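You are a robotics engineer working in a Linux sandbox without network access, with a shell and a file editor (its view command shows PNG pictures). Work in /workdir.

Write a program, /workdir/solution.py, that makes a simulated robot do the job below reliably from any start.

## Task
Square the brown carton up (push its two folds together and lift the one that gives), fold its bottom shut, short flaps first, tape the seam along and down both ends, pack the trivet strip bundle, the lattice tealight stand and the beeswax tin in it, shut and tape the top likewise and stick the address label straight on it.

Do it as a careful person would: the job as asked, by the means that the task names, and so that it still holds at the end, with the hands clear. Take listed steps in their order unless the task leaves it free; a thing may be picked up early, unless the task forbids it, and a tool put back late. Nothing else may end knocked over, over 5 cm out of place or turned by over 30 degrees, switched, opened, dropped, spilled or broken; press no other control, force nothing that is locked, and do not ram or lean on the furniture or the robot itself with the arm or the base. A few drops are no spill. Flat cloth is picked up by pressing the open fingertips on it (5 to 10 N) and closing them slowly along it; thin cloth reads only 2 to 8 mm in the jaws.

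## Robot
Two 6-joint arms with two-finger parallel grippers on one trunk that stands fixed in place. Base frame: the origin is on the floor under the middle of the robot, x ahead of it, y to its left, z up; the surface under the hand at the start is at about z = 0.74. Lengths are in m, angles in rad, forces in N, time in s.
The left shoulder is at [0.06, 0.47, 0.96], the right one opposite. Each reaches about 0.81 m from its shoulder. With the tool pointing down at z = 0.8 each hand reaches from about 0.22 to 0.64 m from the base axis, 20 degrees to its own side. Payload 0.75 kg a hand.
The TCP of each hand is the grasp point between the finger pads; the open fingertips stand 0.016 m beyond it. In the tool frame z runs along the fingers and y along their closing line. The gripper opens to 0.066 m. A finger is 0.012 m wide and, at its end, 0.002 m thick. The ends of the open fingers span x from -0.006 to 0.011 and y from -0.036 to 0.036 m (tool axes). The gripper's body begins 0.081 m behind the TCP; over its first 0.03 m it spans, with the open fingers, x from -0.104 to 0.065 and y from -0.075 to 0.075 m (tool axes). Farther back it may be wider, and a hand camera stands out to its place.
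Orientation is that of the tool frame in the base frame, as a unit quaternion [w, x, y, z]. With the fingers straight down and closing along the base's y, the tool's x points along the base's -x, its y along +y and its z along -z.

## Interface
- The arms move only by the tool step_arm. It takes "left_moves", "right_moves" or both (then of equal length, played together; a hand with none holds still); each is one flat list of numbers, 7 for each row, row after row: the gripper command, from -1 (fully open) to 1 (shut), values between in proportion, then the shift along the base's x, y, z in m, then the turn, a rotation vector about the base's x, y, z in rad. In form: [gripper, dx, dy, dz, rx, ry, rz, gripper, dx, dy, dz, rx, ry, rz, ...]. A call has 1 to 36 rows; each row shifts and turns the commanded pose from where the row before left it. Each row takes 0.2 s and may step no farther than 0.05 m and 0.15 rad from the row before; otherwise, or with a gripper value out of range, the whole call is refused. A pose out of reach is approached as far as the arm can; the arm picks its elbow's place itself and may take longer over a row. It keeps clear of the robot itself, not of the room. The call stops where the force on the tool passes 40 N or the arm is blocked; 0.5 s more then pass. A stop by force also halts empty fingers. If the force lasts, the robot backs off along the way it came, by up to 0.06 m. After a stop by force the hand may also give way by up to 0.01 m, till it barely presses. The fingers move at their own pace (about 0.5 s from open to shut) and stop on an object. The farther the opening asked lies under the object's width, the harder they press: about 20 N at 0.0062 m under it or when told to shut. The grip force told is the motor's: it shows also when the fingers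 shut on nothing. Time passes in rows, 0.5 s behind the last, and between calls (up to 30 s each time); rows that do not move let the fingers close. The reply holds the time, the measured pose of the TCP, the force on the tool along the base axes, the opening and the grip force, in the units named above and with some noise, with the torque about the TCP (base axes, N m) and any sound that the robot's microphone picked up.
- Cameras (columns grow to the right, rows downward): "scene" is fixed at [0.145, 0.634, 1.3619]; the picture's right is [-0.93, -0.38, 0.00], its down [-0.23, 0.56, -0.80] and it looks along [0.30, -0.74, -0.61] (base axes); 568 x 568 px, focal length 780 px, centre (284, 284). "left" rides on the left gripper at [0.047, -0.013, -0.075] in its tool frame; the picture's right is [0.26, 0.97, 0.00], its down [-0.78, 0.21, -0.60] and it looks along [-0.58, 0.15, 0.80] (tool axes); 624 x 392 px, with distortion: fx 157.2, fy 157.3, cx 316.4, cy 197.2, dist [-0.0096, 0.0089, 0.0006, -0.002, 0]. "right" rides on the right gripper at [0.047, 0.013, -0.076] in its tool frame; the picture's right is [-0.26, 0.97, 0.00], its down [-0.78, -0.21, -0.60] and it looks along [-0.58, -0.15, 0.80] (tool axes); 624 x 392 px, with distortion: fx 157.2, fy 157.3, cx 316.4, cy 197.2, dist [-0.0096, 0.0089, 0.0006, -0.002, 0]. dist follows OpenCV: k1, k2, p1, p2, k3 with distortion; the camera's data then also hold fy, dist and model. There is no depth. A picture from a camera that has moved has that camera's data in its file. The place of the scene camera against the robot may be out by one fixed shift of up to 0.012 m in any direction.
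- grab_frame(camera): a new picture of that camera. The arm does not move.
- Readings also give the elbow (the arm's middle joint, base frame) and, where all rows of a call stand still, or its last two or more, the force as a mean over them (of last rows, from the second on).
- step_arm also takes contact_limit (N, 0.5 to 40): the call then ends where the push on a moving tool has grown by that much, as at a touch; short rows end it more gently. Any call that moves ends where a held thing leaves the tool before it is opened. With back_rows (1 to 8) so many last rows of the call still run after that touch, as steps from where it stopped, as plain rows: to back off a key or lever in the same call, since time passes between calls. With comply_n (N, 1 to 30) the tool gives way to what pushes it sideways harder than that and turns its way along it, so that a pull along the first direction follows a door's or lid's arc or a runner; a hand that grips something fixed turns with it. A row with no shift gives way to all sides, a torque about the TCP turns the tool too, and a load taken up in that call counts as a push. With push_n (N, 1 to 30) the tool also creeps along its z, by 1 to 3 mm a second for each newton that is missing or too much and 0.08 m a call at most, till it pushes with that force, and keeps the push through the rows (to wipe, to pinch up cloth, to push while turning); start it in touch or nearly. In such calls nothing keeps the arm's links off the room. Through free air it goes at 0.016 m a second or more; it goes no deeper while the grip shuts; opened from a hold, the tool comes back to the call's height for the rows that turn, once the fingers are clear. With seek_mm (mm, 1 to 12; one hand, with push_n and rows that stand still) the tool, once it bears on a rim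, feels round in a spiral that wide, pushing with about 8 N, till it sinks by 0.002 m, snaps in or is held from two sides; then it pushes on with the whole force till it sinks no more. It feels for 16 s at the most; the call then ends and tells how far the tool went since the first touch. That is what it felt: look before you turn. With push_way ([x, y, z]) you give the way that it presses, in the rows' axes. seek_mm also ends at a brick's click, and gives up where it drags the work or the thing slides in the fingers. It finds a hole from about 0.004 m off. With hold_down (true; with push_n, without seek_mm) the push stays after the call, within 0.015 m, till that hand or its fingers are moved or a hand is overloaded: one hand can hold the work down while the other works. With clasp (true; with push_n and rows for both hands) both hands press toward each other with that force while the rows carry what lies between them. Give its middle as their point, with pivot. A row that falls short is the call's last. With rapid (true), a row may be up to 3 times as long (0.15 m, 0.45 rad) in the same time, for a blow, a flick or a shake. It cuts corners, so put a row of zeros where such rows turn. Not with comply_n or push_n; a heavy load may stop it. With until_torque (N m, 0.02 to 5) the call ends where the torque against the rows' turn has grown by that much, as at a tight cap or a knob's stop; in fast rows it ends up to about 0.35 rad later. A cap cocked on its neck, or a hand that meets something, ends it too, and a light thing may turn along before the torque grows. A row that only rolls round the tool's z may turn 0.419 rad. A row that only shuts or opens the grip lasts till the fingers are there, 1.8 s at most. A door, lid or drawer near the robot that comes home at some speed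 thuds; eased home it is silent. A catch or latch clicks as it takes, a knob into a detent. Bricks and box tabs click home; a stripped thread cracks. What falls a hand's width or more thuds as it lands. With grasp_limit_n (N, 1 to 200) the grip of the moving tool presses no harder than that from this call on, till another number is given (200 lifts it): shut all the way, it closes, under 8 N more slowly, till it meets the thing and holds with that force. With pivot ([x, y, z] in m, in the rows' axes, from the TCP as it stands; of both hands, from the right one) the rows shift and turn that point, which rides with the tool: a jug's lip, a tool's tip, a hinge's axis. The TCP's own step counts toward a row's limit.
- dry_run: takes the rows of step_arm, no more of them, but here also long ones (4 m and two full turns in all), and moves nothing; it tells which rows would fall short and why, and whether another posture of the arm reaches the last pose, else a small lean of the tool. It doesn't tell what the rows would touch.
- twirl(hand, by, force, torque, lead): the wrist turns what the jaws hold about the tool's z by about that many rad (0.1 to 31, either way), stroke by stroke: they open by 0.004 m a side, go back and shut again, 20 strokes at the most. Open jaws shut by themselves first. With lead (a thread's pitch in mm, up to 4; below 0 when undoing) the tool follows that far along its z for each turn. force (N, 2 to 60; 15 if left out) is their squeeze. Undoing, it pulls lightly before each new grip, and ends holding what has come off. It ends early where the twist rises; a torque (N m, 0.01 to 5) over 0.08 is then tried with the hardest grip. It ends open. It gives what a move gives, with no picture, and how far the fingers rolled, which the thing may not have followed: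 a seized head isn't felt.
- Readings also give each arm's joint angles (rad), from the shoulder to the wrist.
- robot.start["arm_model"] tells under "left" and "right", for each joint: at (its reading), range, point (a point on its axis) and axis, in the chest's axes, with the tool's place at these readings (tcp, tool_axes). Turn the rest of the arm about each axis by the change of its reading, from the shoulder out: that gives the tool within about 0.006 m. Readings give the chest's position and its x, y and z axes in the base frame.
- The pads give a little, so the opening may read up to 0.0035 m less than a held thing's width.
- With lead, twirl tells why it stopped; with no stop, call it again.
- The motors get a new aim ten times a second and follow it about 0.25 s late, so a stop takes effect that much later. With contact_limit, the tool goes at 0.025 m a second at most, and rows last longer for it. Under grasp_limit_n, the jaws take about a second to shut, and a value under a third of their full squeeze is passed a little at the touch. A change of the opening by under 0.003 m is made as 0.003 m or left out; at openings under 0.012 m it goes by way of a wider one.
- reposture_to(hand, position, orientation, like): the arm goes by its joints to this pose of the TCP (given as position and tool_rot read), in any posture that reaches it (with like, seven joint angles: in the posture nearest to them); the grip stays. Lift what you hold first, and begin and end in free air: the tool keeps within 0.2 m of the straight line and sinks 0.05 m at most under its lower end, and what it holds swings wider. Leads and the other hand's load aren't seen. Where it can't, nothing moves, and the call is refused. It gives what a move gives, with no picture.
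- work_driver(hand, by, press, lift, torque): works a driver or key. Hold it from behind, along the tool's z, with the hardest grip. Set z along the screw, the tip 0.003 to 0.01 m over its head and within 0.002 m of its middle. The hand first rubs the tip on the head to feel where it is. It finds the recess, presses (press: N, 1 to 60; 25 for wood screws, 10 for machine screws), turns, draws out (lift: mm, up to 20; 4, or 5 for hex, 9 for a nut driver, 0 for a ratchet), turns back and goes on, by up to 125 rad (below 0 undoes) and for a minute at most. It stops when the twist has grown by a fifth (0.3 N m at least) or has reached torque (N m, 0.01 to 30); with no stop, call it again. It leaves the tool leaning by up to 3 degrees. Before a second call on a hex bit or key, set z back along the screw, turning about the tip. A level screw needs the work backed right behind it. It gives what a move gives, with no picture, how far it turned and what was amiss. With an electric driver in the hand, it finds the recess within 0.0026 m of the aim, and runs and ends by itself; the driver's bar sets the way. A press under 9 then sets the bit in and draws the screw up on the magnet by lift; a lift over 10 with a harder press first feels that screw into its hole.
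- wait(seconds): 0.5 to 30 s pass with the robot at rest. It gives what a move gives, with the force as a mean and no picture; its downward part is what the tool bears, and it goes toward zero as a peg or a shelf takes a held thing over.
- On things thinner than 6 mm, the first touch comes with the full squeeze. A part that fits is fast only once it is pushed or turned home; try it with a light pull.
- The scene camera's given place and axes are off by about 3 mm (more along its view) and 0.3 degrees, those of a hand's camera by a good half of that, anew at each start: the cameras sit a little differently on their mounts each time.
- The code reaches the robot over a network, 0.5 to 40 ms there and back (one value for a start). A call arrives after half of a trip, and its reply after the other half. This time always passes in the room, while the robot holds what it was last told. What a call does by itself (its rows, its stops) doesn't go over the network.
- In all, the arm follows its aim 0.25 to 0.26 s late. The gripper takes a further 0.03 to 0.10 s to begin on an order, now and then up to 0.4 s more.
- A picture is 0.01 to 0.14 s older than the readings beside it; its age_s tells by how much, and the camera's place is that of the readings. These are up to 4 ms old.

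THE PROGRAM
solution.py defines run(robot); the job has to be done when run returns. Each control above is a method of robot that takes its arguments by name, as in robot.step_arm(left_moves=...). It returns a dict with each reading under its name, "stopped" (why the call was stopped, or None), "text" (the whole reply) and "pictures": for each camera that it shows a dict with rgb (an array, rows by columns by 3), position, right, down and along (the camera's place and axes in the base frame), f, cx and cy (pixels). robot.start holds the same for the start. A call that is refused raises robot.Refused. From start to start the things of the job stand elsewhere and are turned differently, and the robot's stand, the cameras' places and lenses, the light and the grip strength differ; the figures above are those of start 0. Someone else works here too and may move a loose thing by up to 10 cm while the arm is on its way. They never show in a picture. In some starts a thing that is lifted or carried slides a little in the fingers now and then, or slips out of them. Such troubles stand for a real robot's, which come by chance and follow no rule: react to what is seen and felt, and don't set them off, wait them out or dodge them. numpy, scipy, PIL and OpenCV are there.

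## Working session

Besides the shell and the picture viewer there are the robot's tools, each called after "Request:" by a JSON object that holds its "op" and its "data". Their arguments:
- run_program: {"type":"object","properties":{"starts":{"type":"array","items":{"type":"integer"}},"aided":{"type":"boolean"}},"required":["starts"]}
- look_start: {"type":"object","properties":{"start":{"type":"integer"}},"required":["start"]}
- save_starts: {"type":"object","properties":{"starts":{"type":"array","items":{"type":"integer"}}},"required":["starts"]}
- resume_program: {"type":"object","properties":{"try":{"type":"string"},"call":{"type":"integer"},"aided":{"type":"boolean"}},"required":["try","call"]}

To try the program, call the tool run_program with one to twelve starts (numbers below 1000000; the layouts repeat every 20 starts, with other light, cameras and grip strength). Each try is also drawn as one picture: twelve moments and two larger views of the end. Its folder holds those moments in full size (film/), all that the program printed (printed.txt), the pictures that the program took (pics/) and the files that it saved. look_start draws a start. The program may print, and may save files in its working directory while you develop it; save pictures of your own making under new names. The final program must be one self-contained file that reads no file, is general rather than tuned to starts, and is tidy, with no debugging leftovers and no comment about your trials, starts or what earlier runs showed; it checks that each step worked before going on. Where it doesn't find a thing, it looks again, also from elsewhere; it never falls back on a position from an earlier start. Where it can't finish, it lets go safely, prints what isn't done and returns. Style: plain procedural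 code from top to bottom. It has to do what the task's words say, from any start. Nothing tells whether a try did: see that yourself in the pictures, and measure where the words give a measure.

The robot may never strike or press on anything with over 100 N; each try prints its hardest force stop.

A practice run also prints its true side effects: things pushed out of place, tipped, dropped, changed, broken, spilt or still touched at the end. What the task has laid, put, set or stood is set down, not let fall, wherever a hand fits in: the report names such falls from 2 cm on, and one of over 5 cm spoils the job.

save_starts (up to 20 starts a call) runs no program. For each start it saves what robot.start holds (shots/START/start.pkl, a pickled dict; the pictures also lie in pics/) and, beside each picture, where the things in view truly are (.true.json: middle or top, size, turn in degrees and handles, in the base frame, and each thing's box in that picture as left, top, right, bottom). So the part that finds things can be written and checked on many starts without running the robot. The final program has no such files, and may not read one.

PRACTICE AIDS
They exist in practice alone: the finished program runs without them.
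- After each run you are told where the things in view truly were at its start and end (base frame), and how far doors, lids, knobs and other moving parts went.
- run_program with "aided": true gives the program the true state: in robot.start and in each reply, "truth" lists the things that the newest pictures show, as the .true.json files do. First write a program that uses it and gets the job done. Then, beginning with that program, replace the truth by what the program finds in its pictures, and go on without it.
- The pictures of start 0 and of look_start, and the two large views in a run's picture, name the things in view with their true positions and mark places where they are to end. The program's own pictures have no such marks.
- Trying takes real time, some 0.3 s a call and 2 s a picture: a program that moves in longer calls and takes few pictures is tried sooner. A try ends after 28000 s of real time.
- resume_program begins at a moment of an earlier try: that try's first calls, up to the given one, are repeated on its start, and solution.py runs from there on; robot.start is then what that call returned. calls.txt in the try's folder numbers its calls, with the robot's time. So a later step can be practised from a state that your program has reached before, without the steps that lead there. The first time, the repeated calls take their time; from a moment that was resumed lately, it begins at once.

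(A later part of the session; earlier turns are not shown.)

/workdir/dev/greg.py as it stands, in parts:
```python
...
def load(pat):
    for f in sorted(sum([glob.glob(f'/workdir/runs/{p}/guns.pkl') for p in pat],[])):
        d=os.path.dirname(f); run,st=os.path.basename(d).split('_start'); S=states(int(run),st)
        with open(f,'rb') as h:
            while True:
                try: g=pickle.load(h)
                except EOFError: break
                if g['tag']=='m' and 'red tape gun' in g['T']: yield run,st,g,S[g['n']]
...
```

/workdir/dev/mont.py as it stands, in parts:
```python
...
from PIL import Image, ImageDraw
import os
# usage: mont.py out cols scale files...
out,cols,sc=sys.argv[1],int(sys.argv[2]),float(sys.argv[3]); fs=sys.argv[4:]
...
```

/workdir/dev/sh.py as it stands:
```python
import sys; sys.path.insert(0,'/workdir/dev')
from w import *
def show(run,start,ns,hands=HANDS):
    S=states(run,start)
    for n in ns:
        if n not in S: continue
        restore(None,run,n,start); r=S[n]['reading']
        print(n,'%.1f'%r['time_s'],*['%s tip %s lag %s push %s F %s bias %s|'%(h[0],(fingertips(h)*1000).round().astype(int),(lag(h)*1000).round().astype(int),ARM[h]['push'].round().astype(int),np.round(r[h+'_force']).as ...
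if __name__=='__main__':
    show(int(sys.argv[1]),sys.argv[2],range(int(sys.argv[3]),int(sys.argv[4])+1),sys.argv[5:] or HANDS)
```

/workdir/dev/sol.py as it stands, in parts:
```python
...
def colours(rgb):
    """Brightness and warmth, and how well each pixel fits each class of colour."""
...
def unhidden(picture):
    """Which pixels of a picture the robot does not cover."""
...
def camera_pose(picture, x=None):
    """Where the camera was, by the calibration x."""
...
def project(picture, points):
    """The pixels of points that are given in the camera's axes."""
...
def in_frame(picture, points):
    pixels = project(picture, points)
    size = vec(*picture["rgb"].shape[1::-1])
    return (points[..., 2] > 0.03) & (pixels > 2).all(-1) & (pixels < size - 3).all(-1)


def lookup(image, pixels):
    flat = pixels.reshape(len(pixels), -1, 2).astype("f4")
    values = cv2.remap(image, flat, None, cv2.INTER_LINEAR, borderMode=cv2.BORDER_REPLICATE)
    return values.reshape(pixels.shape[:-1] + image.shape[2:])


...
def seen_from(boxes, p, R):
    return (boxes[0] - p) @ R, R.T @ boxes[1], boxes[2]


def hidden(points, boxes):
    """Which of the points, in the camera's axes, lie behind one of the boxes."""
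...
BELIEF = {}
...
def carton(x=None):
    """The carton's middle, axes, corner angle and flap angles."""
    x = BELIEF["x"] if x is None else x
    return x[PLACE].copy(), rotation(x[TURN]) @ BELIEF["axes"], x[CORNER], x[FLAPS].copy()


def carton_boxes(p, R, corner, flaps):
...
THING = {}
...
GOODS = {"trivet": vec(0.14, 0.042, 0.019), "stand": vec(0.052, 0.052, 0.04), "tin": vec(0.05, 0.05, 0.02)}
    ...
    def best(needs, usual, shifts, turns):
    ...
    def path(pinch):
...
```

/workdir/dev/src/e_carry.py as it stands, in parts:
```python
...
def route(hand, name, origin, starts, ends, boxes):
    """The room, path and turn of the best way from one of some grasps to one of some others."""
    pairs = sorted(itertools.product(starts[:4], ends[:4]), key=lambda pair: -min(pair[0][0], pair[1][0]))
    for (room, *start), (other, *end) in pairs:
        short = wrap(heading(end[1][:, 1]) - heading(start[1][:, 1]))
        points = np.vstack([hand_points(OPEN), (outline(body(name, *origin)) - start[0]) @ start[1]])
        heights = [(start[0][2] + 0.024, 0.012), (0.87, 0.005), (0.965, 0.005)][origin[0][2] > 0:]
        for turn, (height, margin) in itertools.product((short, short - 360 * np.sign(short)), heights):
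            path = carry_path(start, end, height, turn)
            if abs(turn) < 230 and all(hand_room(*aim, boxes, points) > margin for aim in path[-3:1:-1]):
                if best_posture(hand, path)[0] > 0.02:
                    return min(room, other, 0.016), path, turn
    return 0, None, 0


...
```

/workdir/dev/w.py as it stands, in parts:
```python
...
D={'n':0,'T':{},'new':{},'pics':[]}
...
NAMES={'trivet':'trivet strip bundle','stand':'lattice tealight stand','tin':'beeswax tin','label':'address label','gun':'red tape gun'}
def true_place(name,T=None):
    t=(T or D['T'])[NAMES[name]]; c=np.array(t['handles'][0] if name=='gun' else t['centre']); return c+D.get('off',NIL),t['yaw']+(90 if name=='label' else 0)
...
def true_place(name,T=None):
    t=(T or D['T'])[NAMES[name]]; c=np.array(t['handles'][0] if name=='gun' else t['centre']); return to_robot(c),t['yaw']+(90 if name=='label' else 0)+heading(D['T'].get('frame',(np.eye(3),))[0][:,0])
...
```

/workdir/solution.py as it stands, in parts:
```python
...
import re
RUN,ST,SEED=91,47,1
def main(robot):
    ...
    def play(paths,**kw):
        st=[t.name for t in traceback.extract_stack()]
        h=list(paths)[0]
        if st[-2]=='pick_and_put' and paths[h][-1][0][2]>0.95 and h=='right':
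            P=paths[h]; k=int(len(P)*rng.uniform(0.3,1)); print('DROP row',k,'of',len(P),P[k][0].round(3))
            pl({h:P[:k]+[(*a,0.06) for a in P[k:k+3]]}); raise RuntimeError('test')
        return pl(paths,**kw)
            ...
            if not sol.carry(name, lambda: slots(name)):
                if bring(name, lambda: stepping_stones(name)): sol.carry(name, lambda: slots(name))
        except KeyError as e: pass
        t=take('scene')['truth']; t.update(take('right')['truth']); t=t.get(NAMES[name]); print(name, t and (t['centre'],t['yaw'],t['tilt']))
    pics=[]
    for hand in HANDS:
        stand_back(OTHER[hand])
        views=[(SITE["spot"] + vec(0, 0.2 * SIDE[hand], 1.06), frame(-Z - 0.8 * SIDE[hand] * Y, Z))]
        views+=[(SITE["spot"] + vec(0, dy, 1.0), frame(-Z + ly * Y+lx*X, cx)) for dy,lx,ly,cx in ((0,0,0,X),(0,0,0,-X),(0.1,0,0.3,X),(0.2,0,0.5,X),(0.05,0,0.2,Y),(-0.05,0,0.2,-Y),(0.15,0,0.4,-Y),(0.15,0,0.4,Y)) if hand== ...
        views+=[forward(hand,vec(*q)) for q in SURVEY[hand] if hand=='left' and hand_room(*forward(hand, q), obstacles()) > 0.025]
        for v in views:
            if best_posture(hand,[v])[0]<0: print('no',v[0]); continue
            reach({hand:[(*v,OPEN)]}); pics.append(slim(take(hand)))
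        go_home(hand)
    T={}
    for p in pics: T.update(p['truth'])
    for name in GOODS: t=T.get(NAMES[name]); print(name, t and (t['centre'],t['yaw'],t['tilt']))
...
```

Request:
{"op": "resume_program", "data": {"try": "091_start47", "call": 441, "aided": true}}

```text
start 47: the program ran to its end; ended at 898 s after 1 calls; force stops 0; side effects: none; picture: runs/093_start47/film.png
truly, at the start (base frame, m): brown carton middle [0.418, -0.23, 0.742], turned -76.0 degrees; trivet strip bundle middle [0.403, -0.016, 0.749], turned -155.0 degrees; brown carton inside top [0.374, -0.241, 0.813], turned -76.0 degrees; lattice tealight stand middle [0.612, -0.034, 0.76], turned -63.0 degrees; beeswax tin middle [0.298, 0.088, 0.75], turned -9.0 degrees; address label middle [0.449, 0.116, 0.815], turned -91.0 degrees; brown carton back wall middle [0.451, -0.366, 0.751], turned to 178.0 degrees (shut 90.0, open 0.0); brown carton back bottom flap middle [0.367, -0.387, 0.751], turned to 0.0 degrees (shut 90.0, open 0.0); brown carton back top flap middle [0.535, -0.346, 0.751], turned to 0.0 degrees (shut 90.0, open 0.0); label feeder middle [0.475, 0.115, 0.777], turned -91.0 degrees; brown carton front bottom flap middle [0.334, -0.251, 0.742], turned to 0.0 degrees (shut 90.0, open 0.0); brown carton left wall middle [0.409, -0.196, 0.748], turned to 2.0 degrees (shut 90.0, open 0.0); brown carton front top flap middle [0.502, -0.21, 0.742], turned to 0.0 degrees (shut 90.0, open 0.0); brown carton left bottom flap middle [0.329, -0.216, 0.748], turned to 0.0 degrees (shut 90.0, open 0.0); brown carton left top flap middle [0.49, -0.177, 0.748], turned to 0.0 degrees (shut 90.0, open 0.0); red tape gun middle [0.469, -0.632, 0.769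], turned 7.0 degrees
truly, at the end (base frame, m): brown carton middle [0.402, -0.17, 0.792], turned -90.0 degrees; trivet strip bundle middle [0.337, 0.16, 0.749], turned 0.0 degrees; brown carton inside top [0.33, -0.17, 0.748], turned -90.0 degrees; lattice tealight stand middle [0.493, 0.007, 0.76], turned 1.0 degrees; beeswax tin middle [0.298, 0.088, 0.75], turned -9.0 degrees; address label middle [0.449, 0.116, 0.815], turned -91.0 degrees; brown carton right top flap middle [0.33, -0.278, 0.875], turned to 0.0 degrees (shut 90.0, open 0.0); brown carton right wall middle [0.33, -0.278, 0.792], turned to 89.2 degrees (shut 90.0, open 0.0); brown carton left top flap middle [0.33, -0.064, 0.875], turned to 0.0 degrees (shut 90.0, open 0.0); label feeder middle [0.475, 0.115, 0.777], turned -91.0 degrees; brown carton front top flap middle [0.433, -0.17, 0.861], turned to -59.5 degrees (shut 90.0, open 0.0); brown carton back top flap middle [0.23, -0.172, 0.864], turned to -53.5 degrees (shut 90.0, open 0.0); red tape gun middle [0.47, -0.63, 0.769], turned 7.0 degrees; brown carton right bottom flap middle [0.33, -0.242, 0.746], turned to 89.8 degrees (shut 90.0, open 0.0); brown carton left wall middle [0.33, -0.064, 0.792], turned to 89.2 degrees (shut 90.0, open 0.0); brown carton back wall middle [0.259, -0.172, 0.792], turned to 90.8 degrees (shut 90.0, open 0.0)
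truly, parts that move: brown carton back wall turns from 90 (shut) to 0 (open) degrees: 178 at the start, 45 to 178 on the way, 90.8 at the end; brown carton back bottom flap turns from 90 (shut) to 0 (open) degrees: 0 at the start, -1 to 90.4 on the way, 90.2 at the end; brown carton back top flap turns from 90 (shut) to 0 (open) degrees: 0 at the start, -90.7 to 2.2 on the way, -53.5 at the end; brown carton front bottom flap turns from 90 (shut) to 0 (open) degrees: 0 at the start, -1.5 to 90.4 on the way, 90.2 at the end; brown carton left wall turns from 90 (shut) to 0 (open) degrees: 2 at the start, 2 to 135 on the way, 89.2 at the end; brown carton front top flap turns from 90 (shut) to 0 (open) degrees: 0 at the start, -100.4 to 2.2 on the way, -59.5 at the end; brown carton left bottom flap turns from 90 (shut) to 0 (open) degrees: 0 at the start, 0 to 140 on the way, 89.8 at the end; brown carton left top flap turns from 90 (shut) to 0 (open) degrees: 0 at the start, 0 to 0 on the way, 0 at the end
```

```bash
cd /workdir; head -5 runs/093_start47/printed.txt | cut -c1-400
```

```text
MARK carry:trivet -> False call 442 t 898.2
ABORT TypeError('slice indices must be integers or None or have an __index__ method') [('main', 24), ('bring', 1293), ('g', 112), ('carry', 1198), ('plan_carry', 1140), ('<genexpr>', 2017), ('<genexpr>', 2018), ('route', 1126)]
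.
.
.
```

```bash
cd /workdir; sed -i 's/\[origin\[0\]\[2\] > 0:\]/[int(origin[0][2] > 0):]/' dev/src/e_carry.py; dev/build; dev/dsum 4 7
```

```text
4 room[l:tri r:sta] fill[l:tin r:tin l:sta r:sta l:tri r:tri]
7 room[l:tri r:sta]
     stand room -3l lim 0.01 r 0.47 hh 201 body 69 @roll_over:1552 fill[l:tri r:tri r:tin l:sta r:sta]
```

Request:
{"op": "resume_program", "data": {"try": "091_start47", "call": 441, "aided": true}}

```text
start 47: the program ran to its end; ended at 1174 s after 121 calls; force stops 0; side effects: order light was dropped, not set down; order wax was dropped, not set down; order kit was dropped, not set down; trivet strip bundle was let fall 15 cm into its place; lattice tealight stand was let fall 18 cm into its place; beeswax tin was let fall 18 cm into its place; picture: runs/094_start47/film.png
truly, at the start (base frame, m): brown carton middle [0.418, -0.23, 0.742], turned -76.0 degrees; trivet strip bundle middle [0.403, -0.016, 0.749], turned -155.0 degrees; brown carton inside top [0.374, -0.241, 0.813], turned -76.0 degrees; lattice tealight stand middle [0.612, -0.034, 0.76], turned -63.0 degrees; beeswax tin middle [0.298, 0.088, 0.75], turned -9.0 degrees; address label middle [0.449, 0.116, 0.815], turned -91.0 degrees; brown carton back wall middle [0.451, -0.366, 0.751], turned to 178.0 degrees (shut 90.0, open 0.0); brown carton back bottom flap middle [0.367, -0.387, 0.751], turned to 0.0 degrees (shut 90.0, open 0.0); brown carton back top flap middle [0.535, -0.346, 0.751], turned to 0.0 degrees (shut 90.0, open 0.0); label feeder middle [0.475, 0.115, 0.777], turned -91.0 degrees; brown carton front bottom flap middle [0.334, -0.251, 0.742], turned to 0.0 degrees (shut 90.0, open 0.0); brown carton left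 wall middle [0.409, -0.196, 0.748], turned to 2.0 degrees (shut 90.0, open 0.0); brown carton front top flap middle [0.502, -0.21, 0.742], turned to 0.0 degrees (shut 90.0, open 0.0); brown carton left bottom flap middle [0.329, -0.216, 0.748], turned to 0.0 degrees (shut 90.0, open 0.0); brown carton left top flap middle [0.49, -0.177, 0.748], turned to 0.0 degrees (shut 90.0, open 0.0); red tape gun middle [0.469, -0.632, 0.769], turned 7.0 degrees
truly, at the end (base frame, m): brown carton middle [0.401, -0.171, 0.793], turned -90.0 degrees; trivet strip bundle middle [0.315, -0.138, 0.756], turned 90.0 degrees; brown carton inside top [0.329, -0.171, 0.748], turned -90.0 degrees; lattice tealight stand middle [0.353, -0.009, 0.766], turned 33.0 degrees; beeswax tin middle [0.281, -0.18, 0.768], turned 46.0 degrees; address label middle [0.449, 0.116, 0.815], turned -91.0 degrees; brown carton right top flap middle [0.33, -0.279, 0.875], turned to 0.0 degrees (shut 90.0, open 0.0); red tape gun middle [0.47, -0.63, 0.769], turned 7.0 degrees; brown carton right wall middle [0.329, -0.279, 0.792], turned to 89.2 degrees (shut 90.0, open 0.0); brown carton front top flap middle [0.431, -0.171, 0.862], turned to -59.0 degrees (shut 90.0, open 0.0); brown carton right bottom flap middle [0.329, -0.243, 0.746], turned to 89.8 degrees (shut 90.0, open 0.0); brown carton back top flap middle [0.229, -0.173, 0.864], turned to -53.0 degrees (shut 90.0, open 0.0); brown carton back wall middle [0.257, -0.173, 0.792], turned to 90.8 degrees (shut 90.0, open 0.0); brown carton front bottom flap middle [0.365, -0.171, 0.742], turned to 90.0 degrees (shut 90.0, open 0.0); leaflet middle [0.765, -0.272, 0.873], turned -89.0 degrees
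truly, parts that move: brown carton back wall turns from 90 (shut) to 0 (open) degrees: 178 at the start, 90.8 to 178 on the way, 90.8 at the end; brown carton back bottom flap turns from 90 (shut) to 0 (open) degrees: 0 at the start, 0 to 90.2 on the way, 90.1 at the end; brown carton back top flap turns from 90 (shut) to 0 (open) degrees: 0 at the start, -53.5 to 0 on the way, -53 at the end; brown carton front bottom flap turns from 90 (shut) to 0 (open) degrees: 0 at the start, 0 to 90.2 on the way, 90 at the end; brown carton left wall turns from 90 (shut) to 0 (open) degrees: 2 at the start, 2 to 89.2 on the way, 89.2 at the end; brown carton front top flap turns from 90 (shut) to 0 (open) degrees: 0 at the start, -59.5 to 0 on the way, -59 at the end; brown carton left bottom flap turns from 90 (shut) to 0 (open) degrees: 0 at the start, 0 to 89.8 on the way, 89.8 at the end; brown carton left top flap turns from 90 (shut) to 0 (open) degrees: 0 at the start, -0.4 to 0 on the way, -0 at the end
```

```bash
cd /workdir; grep -v '^\s*$' runs/094_start47/printed.txt | cut -c1-160 | head -50
```

```text
MARK carry:trivet -> False call 442 t 898.2
   put left trivet from [0.332 0.16  0.763] to [0.322 0.026 0.763] ok
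MARK carry:trivet -> True call 457 t 927.2
DROP row 9 of 14 [ 0.342 -0.138  0.965]
      heard 468 thud
   put right trivet from [0.322 0.026 0.763] to [ 0.347 -0.187  0.778] LOST
trivet ([0.315, -0.137, 0.756], 90.0, 1)
DROP row 13 of 14 [ 0.286 -0.134  0.965]
      heard 481 thud
   put right tin from [0.289 0.093 0.763] to [ 0.286 -0.134  0.781] LOST
tin ([0.281, -0.179, 0.768], 44.0, 81)
MARK carry:stand -> False call 486 t 976.5
   put left stand from [0.486 0.006 0.78 ] to [0.28  0.024 0.78 ] ok
MARK carry:stand -> True call 502 t 1004.4
DROP row 10 of 27 [ 0.282 -0.071  0.965]
      heard 514 thud
   put right stand from [0.275 0.023 0.779] to [ 0.292 -0.198  0.797] LOST
stand ([0.353, -0.009, 0.766], 33.0, 90)
trivet ([0.315, -0.138, 0.756], 90.0, 3)
stand ([0.353, -0.009, 0.766], 33.0, 90)
tin ([0.281, -0.18, 0.768], 46.0, 81)
.
.
.
```

```bash
cd /workdir; python3 - <<'E'
import pickle,numpy as np
from PIL import Image,ImageDraw
d=pickle.load(open('runs/094_start47/fallen.pkl','rb')); P=d['pics']; print(len(P),[p['name'] for p in P])
sel=[0,2,6,7,8,9,10,12]
W=Image.new('RGB',(624*2,392*4))
for k,i in enumerate(sel):
    if i<len(P):
        im=Image.fromarray(P[i]['rgb']); ImageDraw.Draw(im).text((3,3),str(i),fill=(0,255,255)); W.paste(im,(624*(k%2),392*(k//2)))
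W.save('/tmp/a.png')
E
```

```text
15 ['left', 'left', 'left', 'left', 'left', 'left', 'right', 'right', 'right', 'right', 'right', 'right', 'right', 'right', 'right']
```

View /tmp/a.png

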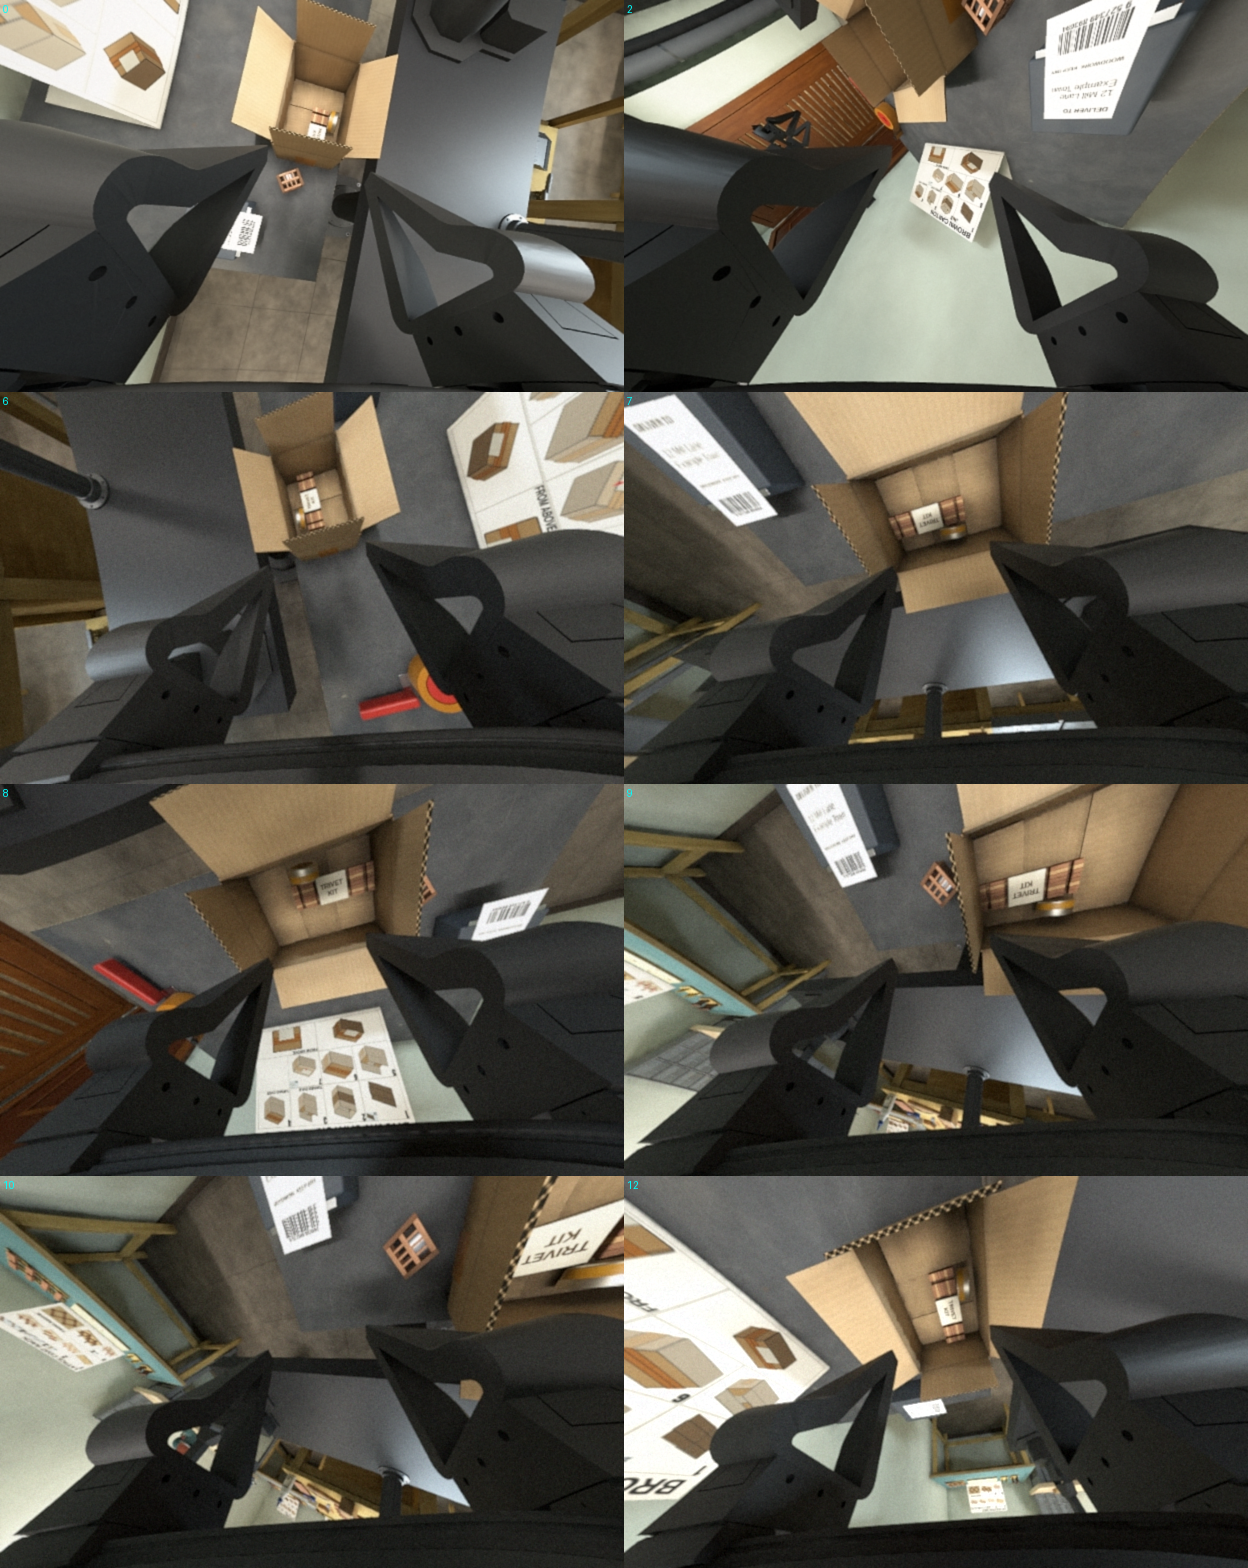

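```bash
cd /workdir; python3 - <<'E'
s=open('solution.py').read()
s=s.replace("RUN,ST,SEED=91,47,1","import os\nRUN,ST,SEED=91,47,int(os.path.basename(os.getcwd())[:3]) if os.path.basename(os.getcwd())[:3].isdigit() else int(time.time())")
s=s.replace("rng.uniform(0.3,1)","rng.uniform(0.05,0.9)")
s=s.replace("((0,0,0,X),(0,0,0,-X),(0.1,0,0.3,X),(0.2,0,0.5,X),(0.05,0,0.2,Y),(-0.05,0,0.2,-Y),(0.15,0,0.4,-Y),(0.15,0,0.4,Y))","((0,0,0,X),(0,0,0,-X),(0.1,0,0.3,X),(-0.05,0,0.2,-Y))")
open('solution.py','w').write(s)
E
cp solution.py /tmp/drop_goods.py
```

```text
(no output)
```

Request:
{"op": "resume_program", "data": {"try": "091_start47", "call": 441, "aided": true}}

```text
start 47: the program ran to its end; ended at 1133 s after 112 calls; force stops 0; side effects: order light was dropped, not set down; order wax was dropped, not set down; order kit was dropped, not set down; trivet strip bundle was let fall 15 cm into its place; lattice tealight stand was let fall 18 cm into its place; beeswax tin was let fall 19 cm into its place; picture: runs/095_start47/film.png
truly, at the start (base frame, m): brown carton middle [0.418, -0.23, 0.742], turned -76.0 degrees; trivet strip bundle middle [0.403, -0.016, 0.749], turned -155.0 degrees; brown carton inside top [0.374, -0.241, 0.813], turned -76.0 degrees; lattice tealight stand middle [0.612, -0.034, 0.76], turned -63.0 degrees; beeswax tin middle [0.298, 0.088, 0.75], turned -9.0 degrees; address label middle [0.449, 0.116, 0.815], turned -91.0 degrees; brown carton back wall middle [0.451, -0.366, 0.751], turned to 178.0 degrees (shut 90.0, open 0.0); brown carton back bottom flap middle [0.367, -0.387, 0.751], turned to 0.0 degrees (shut 90.0, open 0.0); brown carton back top flap middle [0.535, -0.346, 0.751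], turned to 0.0 degrees (shut 90.0, open 0.0); label feeder middle [0.475, 0.115, 0.777], turned -91.0 degrees; brown carton front bottom flap middle [0.334, -0.251, 0.742], turned to 0.0 degrees (shut 90.0, open 0.0); brown carton left wall middle [0.409, -0.196, 0.748], turned to 2.0 degrees (shut 90.0, open 0.0); brown carton front top flap middle [0.502, -0.21, 0.742], turned to 0.0 degrees (shut 90.0, open 0.0); brown carton left bottom flap middle [0.329, -0.216, 0.748], turned to 0.0 degrees (shut 90.0, open 0.0); brown carton left top flap middle [0.49, -0.177, 0.748], turned to 0.0 degrees (shut 90.0, open 0.0); red tape gun middle [0.469, -0.632, 0.769], turned 7.0 degrees
truly, at the end (base frame, m): brown carton middle [0.404, -0.175, 0.792], turned -88.0 degrees; trivet strip bundle middle [0.346, -0.177, 0.757], turned -77.0 degrees; brown carton inside top [0.332, -0.177, 0.748], turned -88.0 degrees; lattice tealight stand middle [0.334, 0.015, 0.766], turned -34.0 degrees; beeswax tin middle [0.285, -0.113, 0.757], turned -21.0 degrees; address label middle [0.449, 0.116, 0.815], turned -91.0 degrees; brown carton right top flap middle [0.336, -0.285, 0.875], turned to 0.0 degrees (shut 90.0, open 0.0); red tape gun middle [0.47, -0.63, 0.769], turned 7.0 degrees; brown carton right wall middle [0.335, -0.285, 0.792], turned to 89.2 degrees (shut 90.0, open 0.0); brown carton front top flap middle [0.435, -0.174, 0.861], turned to -59.3 degrees (shut 90.0, open 0.0); brown carton right bottom flap middle [0.334, -0.249, 0.746], turned to 89.8 degrees (shut 90.0, open 0.0); brown carton back top flap middle [0.232, -0.182, 0.864], turned to -53.2 degrees (shut 90.0, open 0.0); brown carton back wall middle [0.26, -0.181, 0.792], turned to 90.8 degrees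 (shut 90.0, open 0.0); brown carton front bottom flap middle [0.368, -0.176, 0.742], turned to 90.2 degrees (shut 90.0, open 0.0); brown carton back bottom flap middle [0.296, -0.18, 0.742], turned to 90.2 degrees (shut 90.0, open 0.0)
truly, parts that move: brown carton back wall turns from 90 (shut) to 0 (open) degrees: 178 at the start, 90.8 to 178 on the way, 90.8 at the end; brown carton back bottom flap turns from 90 (shut) to 0 (open) degrees: 0 at the start, 0 to 90.2 on the way, 90.2 at the end; brown carton back top flap turns from 90 (shut) to 0 (open) degrees: 0 at the start, -53.5 to 0 on the way, -53.2 at the end; brown carton front bottom flap turns from 90 (shut) to 0 (open) degrees: 0 at the start, 0 to 90.2 on the way, 90.2 at the end; brown carton left wall turns from 90 (shut) to 0 (open) degrees: 2 at the start, 2 to 89.2 on the way, 89.2 at the end; brown carton front top flap turns from 90 (shut) to 0 (open) degrees: 0 at the start, -59.5 to 0 on the way, -59.3 at the end; brown carton left bottom flap turns from 90 (shut) to 0 (open) degrees: 0 at the start, 0 to 89.8 on the way, 89.8 at the end; brown carton left top flap turns from 90 (shut) to 0 (open) degrees: 0 at the start, -0.1 to 0 on the way, -0.1 at the end
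```

Request:
{"op": "resume_program", "data": {"try": "091_start47", "call": 441, "aided": true}}

```text
start 47: the program ran to its end; ended at 1128 s after 107 calls; force stops 0; side effects: order light on the floor; order light was dropped, not set down; order wax was dropped, not set down; order kit was dropped, not set down; trivet strip bundle was let fall 14 cm into its place; beeswax tin was let fall 20 cm into its place; picture: runs/096_start47/film.png
truly, at the start (base frame, m): brown carton middle [0.418, -0.23, 0.742], turned -76.0 degrees; trivet strip bundle middle [0.403, -0.016, 0.749], turned -155.0 degrees; brown carton inside top [0.374, -0.241, 0.813], turned -76.0 degrees; lattice tealight stand middle [0.612, -0.034, 0.76], turned -63.0 degrees; beeswax tin middle [0.298, 0.088, 0.75], turned -9.0 degrees; address label middle [0.449, 0.116, 0.815], turned -91.0 degrees; brown carton back wall middle [0.451, -0.366, 0.751], turned to 178.0 degrees (shut 90.0, open 0.0); brown carton back bottom flap middle [0.367, -0.387, 0.751], turned to 0.0 degrees (shut 90.0, open 0.0); brown carton back top flap middle [0.535, -0.346, 0.751], turned to 0.0 degrees (shut 90.0, open 0.0); label feeder middle [0.475, 0.115, 0.777], turned -91.0 degrees; brown carton front bottom flap middle [0.334, -0.251, 0.742], turned to 0.0 degrees (shut 90.0, open 0.0); brown carton left wall middle [0.409, -0.196, 0.748], turned to 2.0 degrees (shut 90.0, open 0.0); brown carton front top flap middle [0.502, -0.21, 0.742], turned to 0.0 degrees (shut 90.0, open 0.0); brown carton left bottom flap middle [0.329, -0.216, 0.748], turned to 0.0 degrees (shut 90.0, open 0.0); brown carton left top flap middle [0.49, -0.177, 0.748], turned to 0.0 degrees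 (shut 90.0, open 0.0); red tape gun middle [0.469, -0.632, 0.769], turned 7.0 degrees
truly, at the end (base frame, m): brown carton middle [0.402, -0.17, 0.792], turned -90.0 degrees; trivet strip bundle middle [0.297, -0.115, 0.811], turned 129.0 degrees; brown carton inside top [0.33, -0.17, 0.748], turned -90.0 degrees; beeswax tin middle [0.301, -0.025, 0.75], turned -52.0 degrees; address label middle [0.449, 0.116, 0.815], turned -91.0 degrees; brown carton right top flap middle [0.33, -0.277, 0.875], turned to 0.0 degrees (shut 90.0, open 0.0); red tape gun middle [0.47, -0.63, 0.769], turned 7.0 degrees; brown carton right wall middle [0.33, -0.277, 0.792], turned to 89.2 degrees (shut 90.0, open 0.0); brown carton front top flap middle [0.433, -0.169, 0.861], turned to -59.4 degrees (shut 90.0, open 0.0); brown carton right bottom flap middle [0.33, -0.242, 0.746], turned to 89.8 degrees (shut 90.0, open 0.0); brown carton back top flap middle [0.23, -0.171, 0.864], turned to -53.4 degrees (shut 90.0, open 0.0); brown carton back wall middle [0.258, -0.171, 0.792], turned to 90.8 degrees (shut 90.0, open 0.0); brown carton front bottom flap middle [0.366, -0.17, 0.742], turned to 90.1 degrees (shut 90.0, open 0.0)
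truly, parts that move: brown carton back wall turns from 90 (shut) to 0 (open) degrees: 178 at the start, 90.8 to 178 on the way, 90.8 at the end; brown carton back bottom flap turns from 90 (shut) to 0 (open) degrees: 0 at the start, 0 to 90.2 on the way, 90.1 at the end; brown carton back top flap turns from 90 (shut) to 0 (open) degrees: 0 at the start, -53.5 to 0 on the way, -53.4 at the end; brown carton front bottom flap turns from 90 (shut) to 0 (open) degrees: 0 at the start, 0 to 90.2 on the way, 90.1 at the end; brown carton left wall turns from 90 (shut) to 0 (open) degrees: 2 at the start, 2 to 89.2 on the way, 89.2 at the end; brown carton front top flap turns from 90 (shut) to 0 (open) degrees: 0 at the start, -59.5 to 0 on the way, -59.4 at the end; brown carton left bottom flap turns from 90 (shut) to 0 (open) degrees: 0 at the start, 0 to 89.8 on the way, 89.8 at the end; brown carton left top flap turns from 90 (shut) to 0 (open) degrees: 0 at the start, -0.1 to 0.4 on the way, 0.4 at the end
```

Request:
{"op": "resume_program", "data": {"try": "091_start47", "call": 441, "aided": true}}

```text
start 47: the program ran to its end; ended at 1130 s after 107 calls; force stops 0; side effects: order light on the floor; order light was dropped, not set down; order wax was dropped, not set down; order kit was dropped, not set down; trivet strip bundle was let fall 20 cm into its place; beeswax tin was let fall 20 cm into its place; picture: runs/097_start47/film.png
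truly, at the start (base frame, m): brown carton middle [0.418, -0.23, 0.742], turned -76.0 degrees; trivet strip bundle middle [0.403, -0.016, 0.749], turned -155.0 degrees; brown carton inside top [0.374, -0.241, 0.813], turned -76.0 degrees; lattice tealight stand middle [0.612, -0.034, 0.76], turned -63.0 degrees; beeswax tin middle [0.298, 0.088, 0.75], turned -9.0 degrees; address label middle [0.449, 0.116, 0.815], turned -91.0 degrees; brown carton back wall middle [0.451, -0.366, 0.751], turned to 178.0 degrees (shut 90.0, open 0.0); brown carton back bottom flap middle [0.367, -0.387, 0.751], turned to 0.0 degrees (shut 90.0, open 0.0); brown carton back top flap middle [0.535, -0.346, 0.751], turned to 0.0 degrees (shut 90.0, open 0.0); label feeder middle [0.475, 0.115, 0.777], turned -91.0 degrees; brown carton front bottom flap middle [0.334, -0.251, 0.742], turned to 0.0 degrees (shut 90.0, open 0.0); brown carton left wall middle [0.409, -0.196, 0.748], turned to 2.0 degrees (shut 90.0, open 0.0); brown carton front top flap middle [0.502, -0.21, 0.742], turned to 0.0 degrees (shut 90.0, open 0.0); brown carton left bottom flap middle [0.329, -0.216, 0.748], turned to 0.0 degrees (shut 90.0, open 0.0); brown carton left top flap middle [0.49, -0.177, 0.748], turned to 0.0 degrees (shut 90.0, open 0.0); red tape gun middle [0.469, -0.632, 0.769], turned 7.0 degrees
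truly, at the end (base frame, m): brown carton middle [0.399, -0.17, 0.792], turned -90.0 degrees; trivet strip bundle middle [0.306, -0.189, 0.757], turned -103.0 degrees; brown carton inside top [0.327, -0.17, 0.748], turned -90.0 degrees; beeswax tin middle [0.299, -0.004, 0.75], turned 32.0 degrees; address label middle [0.449, 0.116, 0.815], turned -91.0 degrees; brown carton right top flap middle [0.327, -0.278, 0.875], turned to 0.0 degrees (shut 90.0, open 0.0); red tape gun middle [0.47, -0.631, 0.769], turned 8.0 degrees; brown carton right wall middle [0.327, -0.278, 0.792], turned to 89.2 degrees (shut 90.0, open 0.0); brown carton front top flap middle [0.429, -0.17, 0.861], turned to -59.3 degrees (shut 90.0, open 0.0); brown carton right bottom flap middle [0.327, -0.242, 0.746], turned to 89.8 degrees (shut 90.0, open 0.0); brown carton back top flap middle [0.226, -0.172, 0.864], turned to -53.4 degrees (shut 90.0, open 0.0); brown carton back wall middle [0.255, -0.172, 0.792], turned to 90.8 degrees (shut 90.0, open 0.0); brown carton front bottom flap middle [0.363, -0.17, 0.742], turned to 90.2 degrees (shut 90.0, open 0.0)
truly, parts that move: brown carton back wall turns from 90 (shut) to 0 (open) degrees: 178 at the start, 90.8 to 178 on the way, 90.8 at the end; brown carton back bottom flap turns from 90 (shut) to 0 (open) degrees: 0 at the start, 0 to 90.2 on the way, 90.2 at the end; brown carton back top flap turns from 90 (shut) to 0 (open) degrees: 0 at the start, -53.5 to 0 on the way, -53.4 at the end; brown carton front bottom flap turns from 90 (shut) to 0 (open) degrees: 0 at the start, 0 to 90.2 on the way, 90.2 at the end; brown carton left wall turns from 90 (shut) to 0 (open) degrees: 2 at the start, 2 to 89.2 on the way, 89.2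 at the end; brown carton front top flap turns from 90 (shut) to 0 (open) degrees: 0 at the start, -59.5 to 0 on the way, -59.3 at the end; brown carton left bottom flap turns from 90 (shut) to 0 (open) degrees: 0 at the start, 0 to 89.8 on the way, 89.8 at the end; brown carton left top flap turns from 90 (shut) to 0 (open) degrees: 0 at the start, 0 to 0 on the way, 0 at the end
```

```bash
cd /workdir; for r in 095 096 097; do echo $r; grep -E "DROP|ABORT|STOP" runs/${r}_start47/printed.txt | cut -c1-160;  grep -E "^(trivet|tin|stand) " runs/${r}_start47/printed.txt | tail -3; done
```

```text
095
DROP row 7 of 14 [ 0.337 -0.106  0.965]
DROP row 11 of 14 [ 0.286 -0.117  0.965]
DROP row 6 of 27 [ 0.278 -0.034  0.965]
trivet ([0.346, -0.177, 0.757], -77.0, 180)
stand ([0.334, 0.015, 0.766], -34.0, 90)
tin ([0.285, -0.113, 0.757], -21.0, 0)
096
DROP row 9 of 14 [ 0.341 -0.138  0.965]
DROP row 9 of 14 [ 0.286 -0.082  0.965]
trivet ([0.297, -0.115, 0.811], 129.0, 57)
stand ([0.414, -2.108, 0.026], -144.0, 90)
tin ([0.301, -0.025, 0.75], -52.0, 180)
097
DROP row 8 of 14 [ 0.34  -0.122  0.965]
DROP row 5 of 14 [ 0.287 -0.012  0.965]
trivet ([0.306, -0.189, 0.757], -103.0, 180)
stand ([-0.343, -0.876, 0.02], -98.0, 0)
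tin ([0.299, -0.004, 0.75], 32.0, 0)
```

```bash
cd /workdir; for r in 096 097; do echo $r; grep -v '^\s*$' runs/${r}_start47/printed.txt | cut -c1-170 | sed -n '8,22p'; done; python3 dev/sh.py 96 47 486 503 left | cut -c1-110
```

```text
096
DROP row 9 of 14 [ 0.286 -0.082  0.965]
      heard 482 thud
   put right tin from [0.289 0.094 0.763] to [ 0.286 -0.134  0.781] LOST
tin ([0.302, -0.013, 0.75], -52.0, 180)
MARK carry:stand -> False call 487 t 976.7
   put left stand from [0.486 0.006 0.78 ] to [0.28  0.024 0.78 ] ok
MARK carry:stand -> True call 503 t 1004.4
   put right stand from [0.276 0.021 0.779] to [ 0.292 -0.198  0.797] LOST
stand ([0.343, -0.53, 1.045], -75.0, 34)
      heard 535 thud, thud
trivet ([0.297, -0.115, 0.811], 129.0, 57)
stand ([0.414, -2.108, 0.026], -144.0, 90)
tin ([0.301, -0.025, 0.75], -52.0, 180)
.
.
097
DROP row 5 of 14 [ 0.287 -0.012  0.965]
      heard 481 thud
   put right tin from [0.288 0.093 0.763] to [ 0.286 -0.134  0.781] LOST
tin ([0.299, -0.005, 0.75], 32.0, 0)
MARK carry:stand -> False call 486 t 975.8
   put left stand from [0.486 0.006 0.78 ] to [0.28  0.024 0.78 ] ok
MARK carry:stand -> True call 503 t 1004.1
   put right stand from [0.273 0.04  0.779] to [ 0.292 -0.198  0.797] LOST
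stand ([0.336, -0.528, 1.048], -70.0, 37)
      heard 535 thud, thud
trivet ([0.306, -0.189, 0.757], -103.0, 180)
stand ([-0.343, -0.876, 0.02], -98.0, 0)
tin ([0.299, -0.004, 0.75], 32.0, 0)
.
.
486 976.7 l tip [ 395  508 1026] lag [-5  5 -1] push [0 0 0] F [1 0 0] bias [-6  1 -3]|
487 976.7 l tip [ 395  508 1026] lag [-5  5 -1] push [0 0 0] F [1 0 0] bias [-6  1 -3]|
488 978.8 l tip [ 394  508 1026] lag [-5  5 -1] push [0 0 0] F [ 2  1 -1] bias [-6  1 -3]|
489 986.3 l tip [476  -3 883] lag [-4 -1 -2] push [0 0 0] F [-13  12  -3] bias [-6  1 -3]|
490 987.2 l tip [477  -3 834] lag [-3 -1 -1] push [0 0 0] F [ 2 -3  3] bias [-3  2 -7]|
491 987.2 l tip [477  -3 834] lag [-3 -1 -1] push [0 0 0] F [ 2 -3  3] bias [-3  1 -5]|
492 988.2 l tip [485  -1 835] lag [-1 -2  0] push [0 0 0] F [-13  12  -1] bias [-3  1 -5]|
493 989.8 l tip [486   0 764] lag [0 0 0] push [0 0 0] F [ 1 -1  3] bias [-1 -1  0]|
494 991.9 l tip [485   3 761] lag [-1  2 -3] push [0 0 0] F [-3  3  2] bias [-1 -1  0]|
495 992.9 l tip [485   3 788] lag [-1  3 -1] push [0 0 0] F [ 6 -5 -5] bias [-1 -1  0]|
496 995.4 l tip [278  22 787] lag [-2  4 -2] push [0 0 0] F [ 6 -8 -5] bias [-1  4  0]|
497 996.1 l tip [281  16 791] lag [ 1 -2  3] push [0 0 0] F [-4  6  1] bias [ -1   6 -16]|
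498 996.9 l tip [281  17 788] lag [ 1 -1 -1] push [0 0 0] F [ 0 -1  1] bias [ -1   8 -13]|
499 997.8 l tip [281  14 780] lag [ 1 -4  7] push [0 0 0] F [-2  3 11] bias [ -1   8 -13]|
500 999.0 l tip [281  15 766] lag [ 1 -3  3] push [0 0 0] F [1 1 8] bias [ -1   8 -13]|
501 1000.1 l tip [281  17 762] lag [ 1 -1 -1] push [0 0 0] F [ 1 -1  3] bias [ -1   8 -13]|
502 1002.8 l tip [280  16 964] lag [ 0 -2 -1] push [0 0 0] F [ 1  0 -4] bias [ -1   6 -12]|
503 1004.4 l tip [ 356  174 1048] lag [0 1 0] push [0 0 0] F [ 5 -5  2] bias [-1  1 -4]|
```

```bash
cd /workdir; cat > dev/fallen.py <<'E'
import sys; sys.path.insert(0,'/workdir/dev')
from w import *
def load(run):
    d=pickle.load(open(glob.glob(f'/workdir/runs/{run:03d}_start*/fallen.pkl')[0],'rb')); BELIEF.update(d['B']); THING.clear(); THING.update(d['THING']); D['T']=dict(d['T'],frame=d['frame'])
    P=[]
    for p in d['pics']:
        p={**p,**colours(p['rgb'])}; p['clear']=unhidden(p); P.append(p)
    return P
CASES=[(r,n) for r in (94,95,96,97) for n in GOODS if not (r>95 and n=='stand')]
if __name__=='__main__':
    from PIL import Image
    rows=[]; last=None
    for r,n in CASES:
        if r!=last: P=load(r); last=r
        c,yaw=true_place(n); best=[]
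        for i,p in enumerate(P):
            eye,ax=camera_pose(p); ray=((c-eye)@ax)[None]
            if in_frame(p,ray)[0] and lookup(p['clear'],project(p,ray))[0]>.9 and not hidden(ray,seen_from(carton_boxes(*carton()),eye,ax))[0]: best.append(((eye[2]-c[2])/np.linalg.norm(ray)**2,i,project(p,ray)[0]))
        best.sort(key=lambda b:-b[0]); print(r,n,D['T'][NAMES[n]]['tilt'],[b[1] for b in best])
        row=[]
        for _,i,(u,v) in (best*2)[:2]:
            p=P[i]; cl=np.dstack([p['wood'],p['yellow'],p['white']])*255
            for im in (p['rgb'],cl.astype('u1')): row.append(cv2.resize(cv2.getRectSubPix(np.ascontiguousarray(im),(80,80),(float(u),float(v))),(150,150),interpolation=cv2.INTER_CUBIC))
        rows.append(np.hstack(row))
    Image.fromarray(np.hstack([np.vstack(rows[:5]),np.vstack(rows[5:])])).save('/tmp/a.png')
E
python3 dev/fallen.py
```

```text
94 trivet 3 [8, 9, 11, 7, 10, 12, 14, 0, 6]
94 stand 90 [3, 10, 5, 13, 14, 9, 11, 0, 1]
94 tin 81 [8, 12, 7, 9, 11, 10, 3, 14, 5, 6, 0]
95 trivet 180 [7, 9, 8, 10, 3, 5, 6, 0]
95 stand 90 [3, 5, 9, 0, 8, 1]
95 tin 0 [8, 9, 7, 10, 6]
96 trivet 57 [8, 9, 7, 10, 0, 6]
96 tin 180 [3, 5, 9, 0, 1]
97 trivet 180 [8, 10, 7, 9, 3, 5, 6, 0]
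97 tin 0 [3, 5, 9, 0, 1]
```

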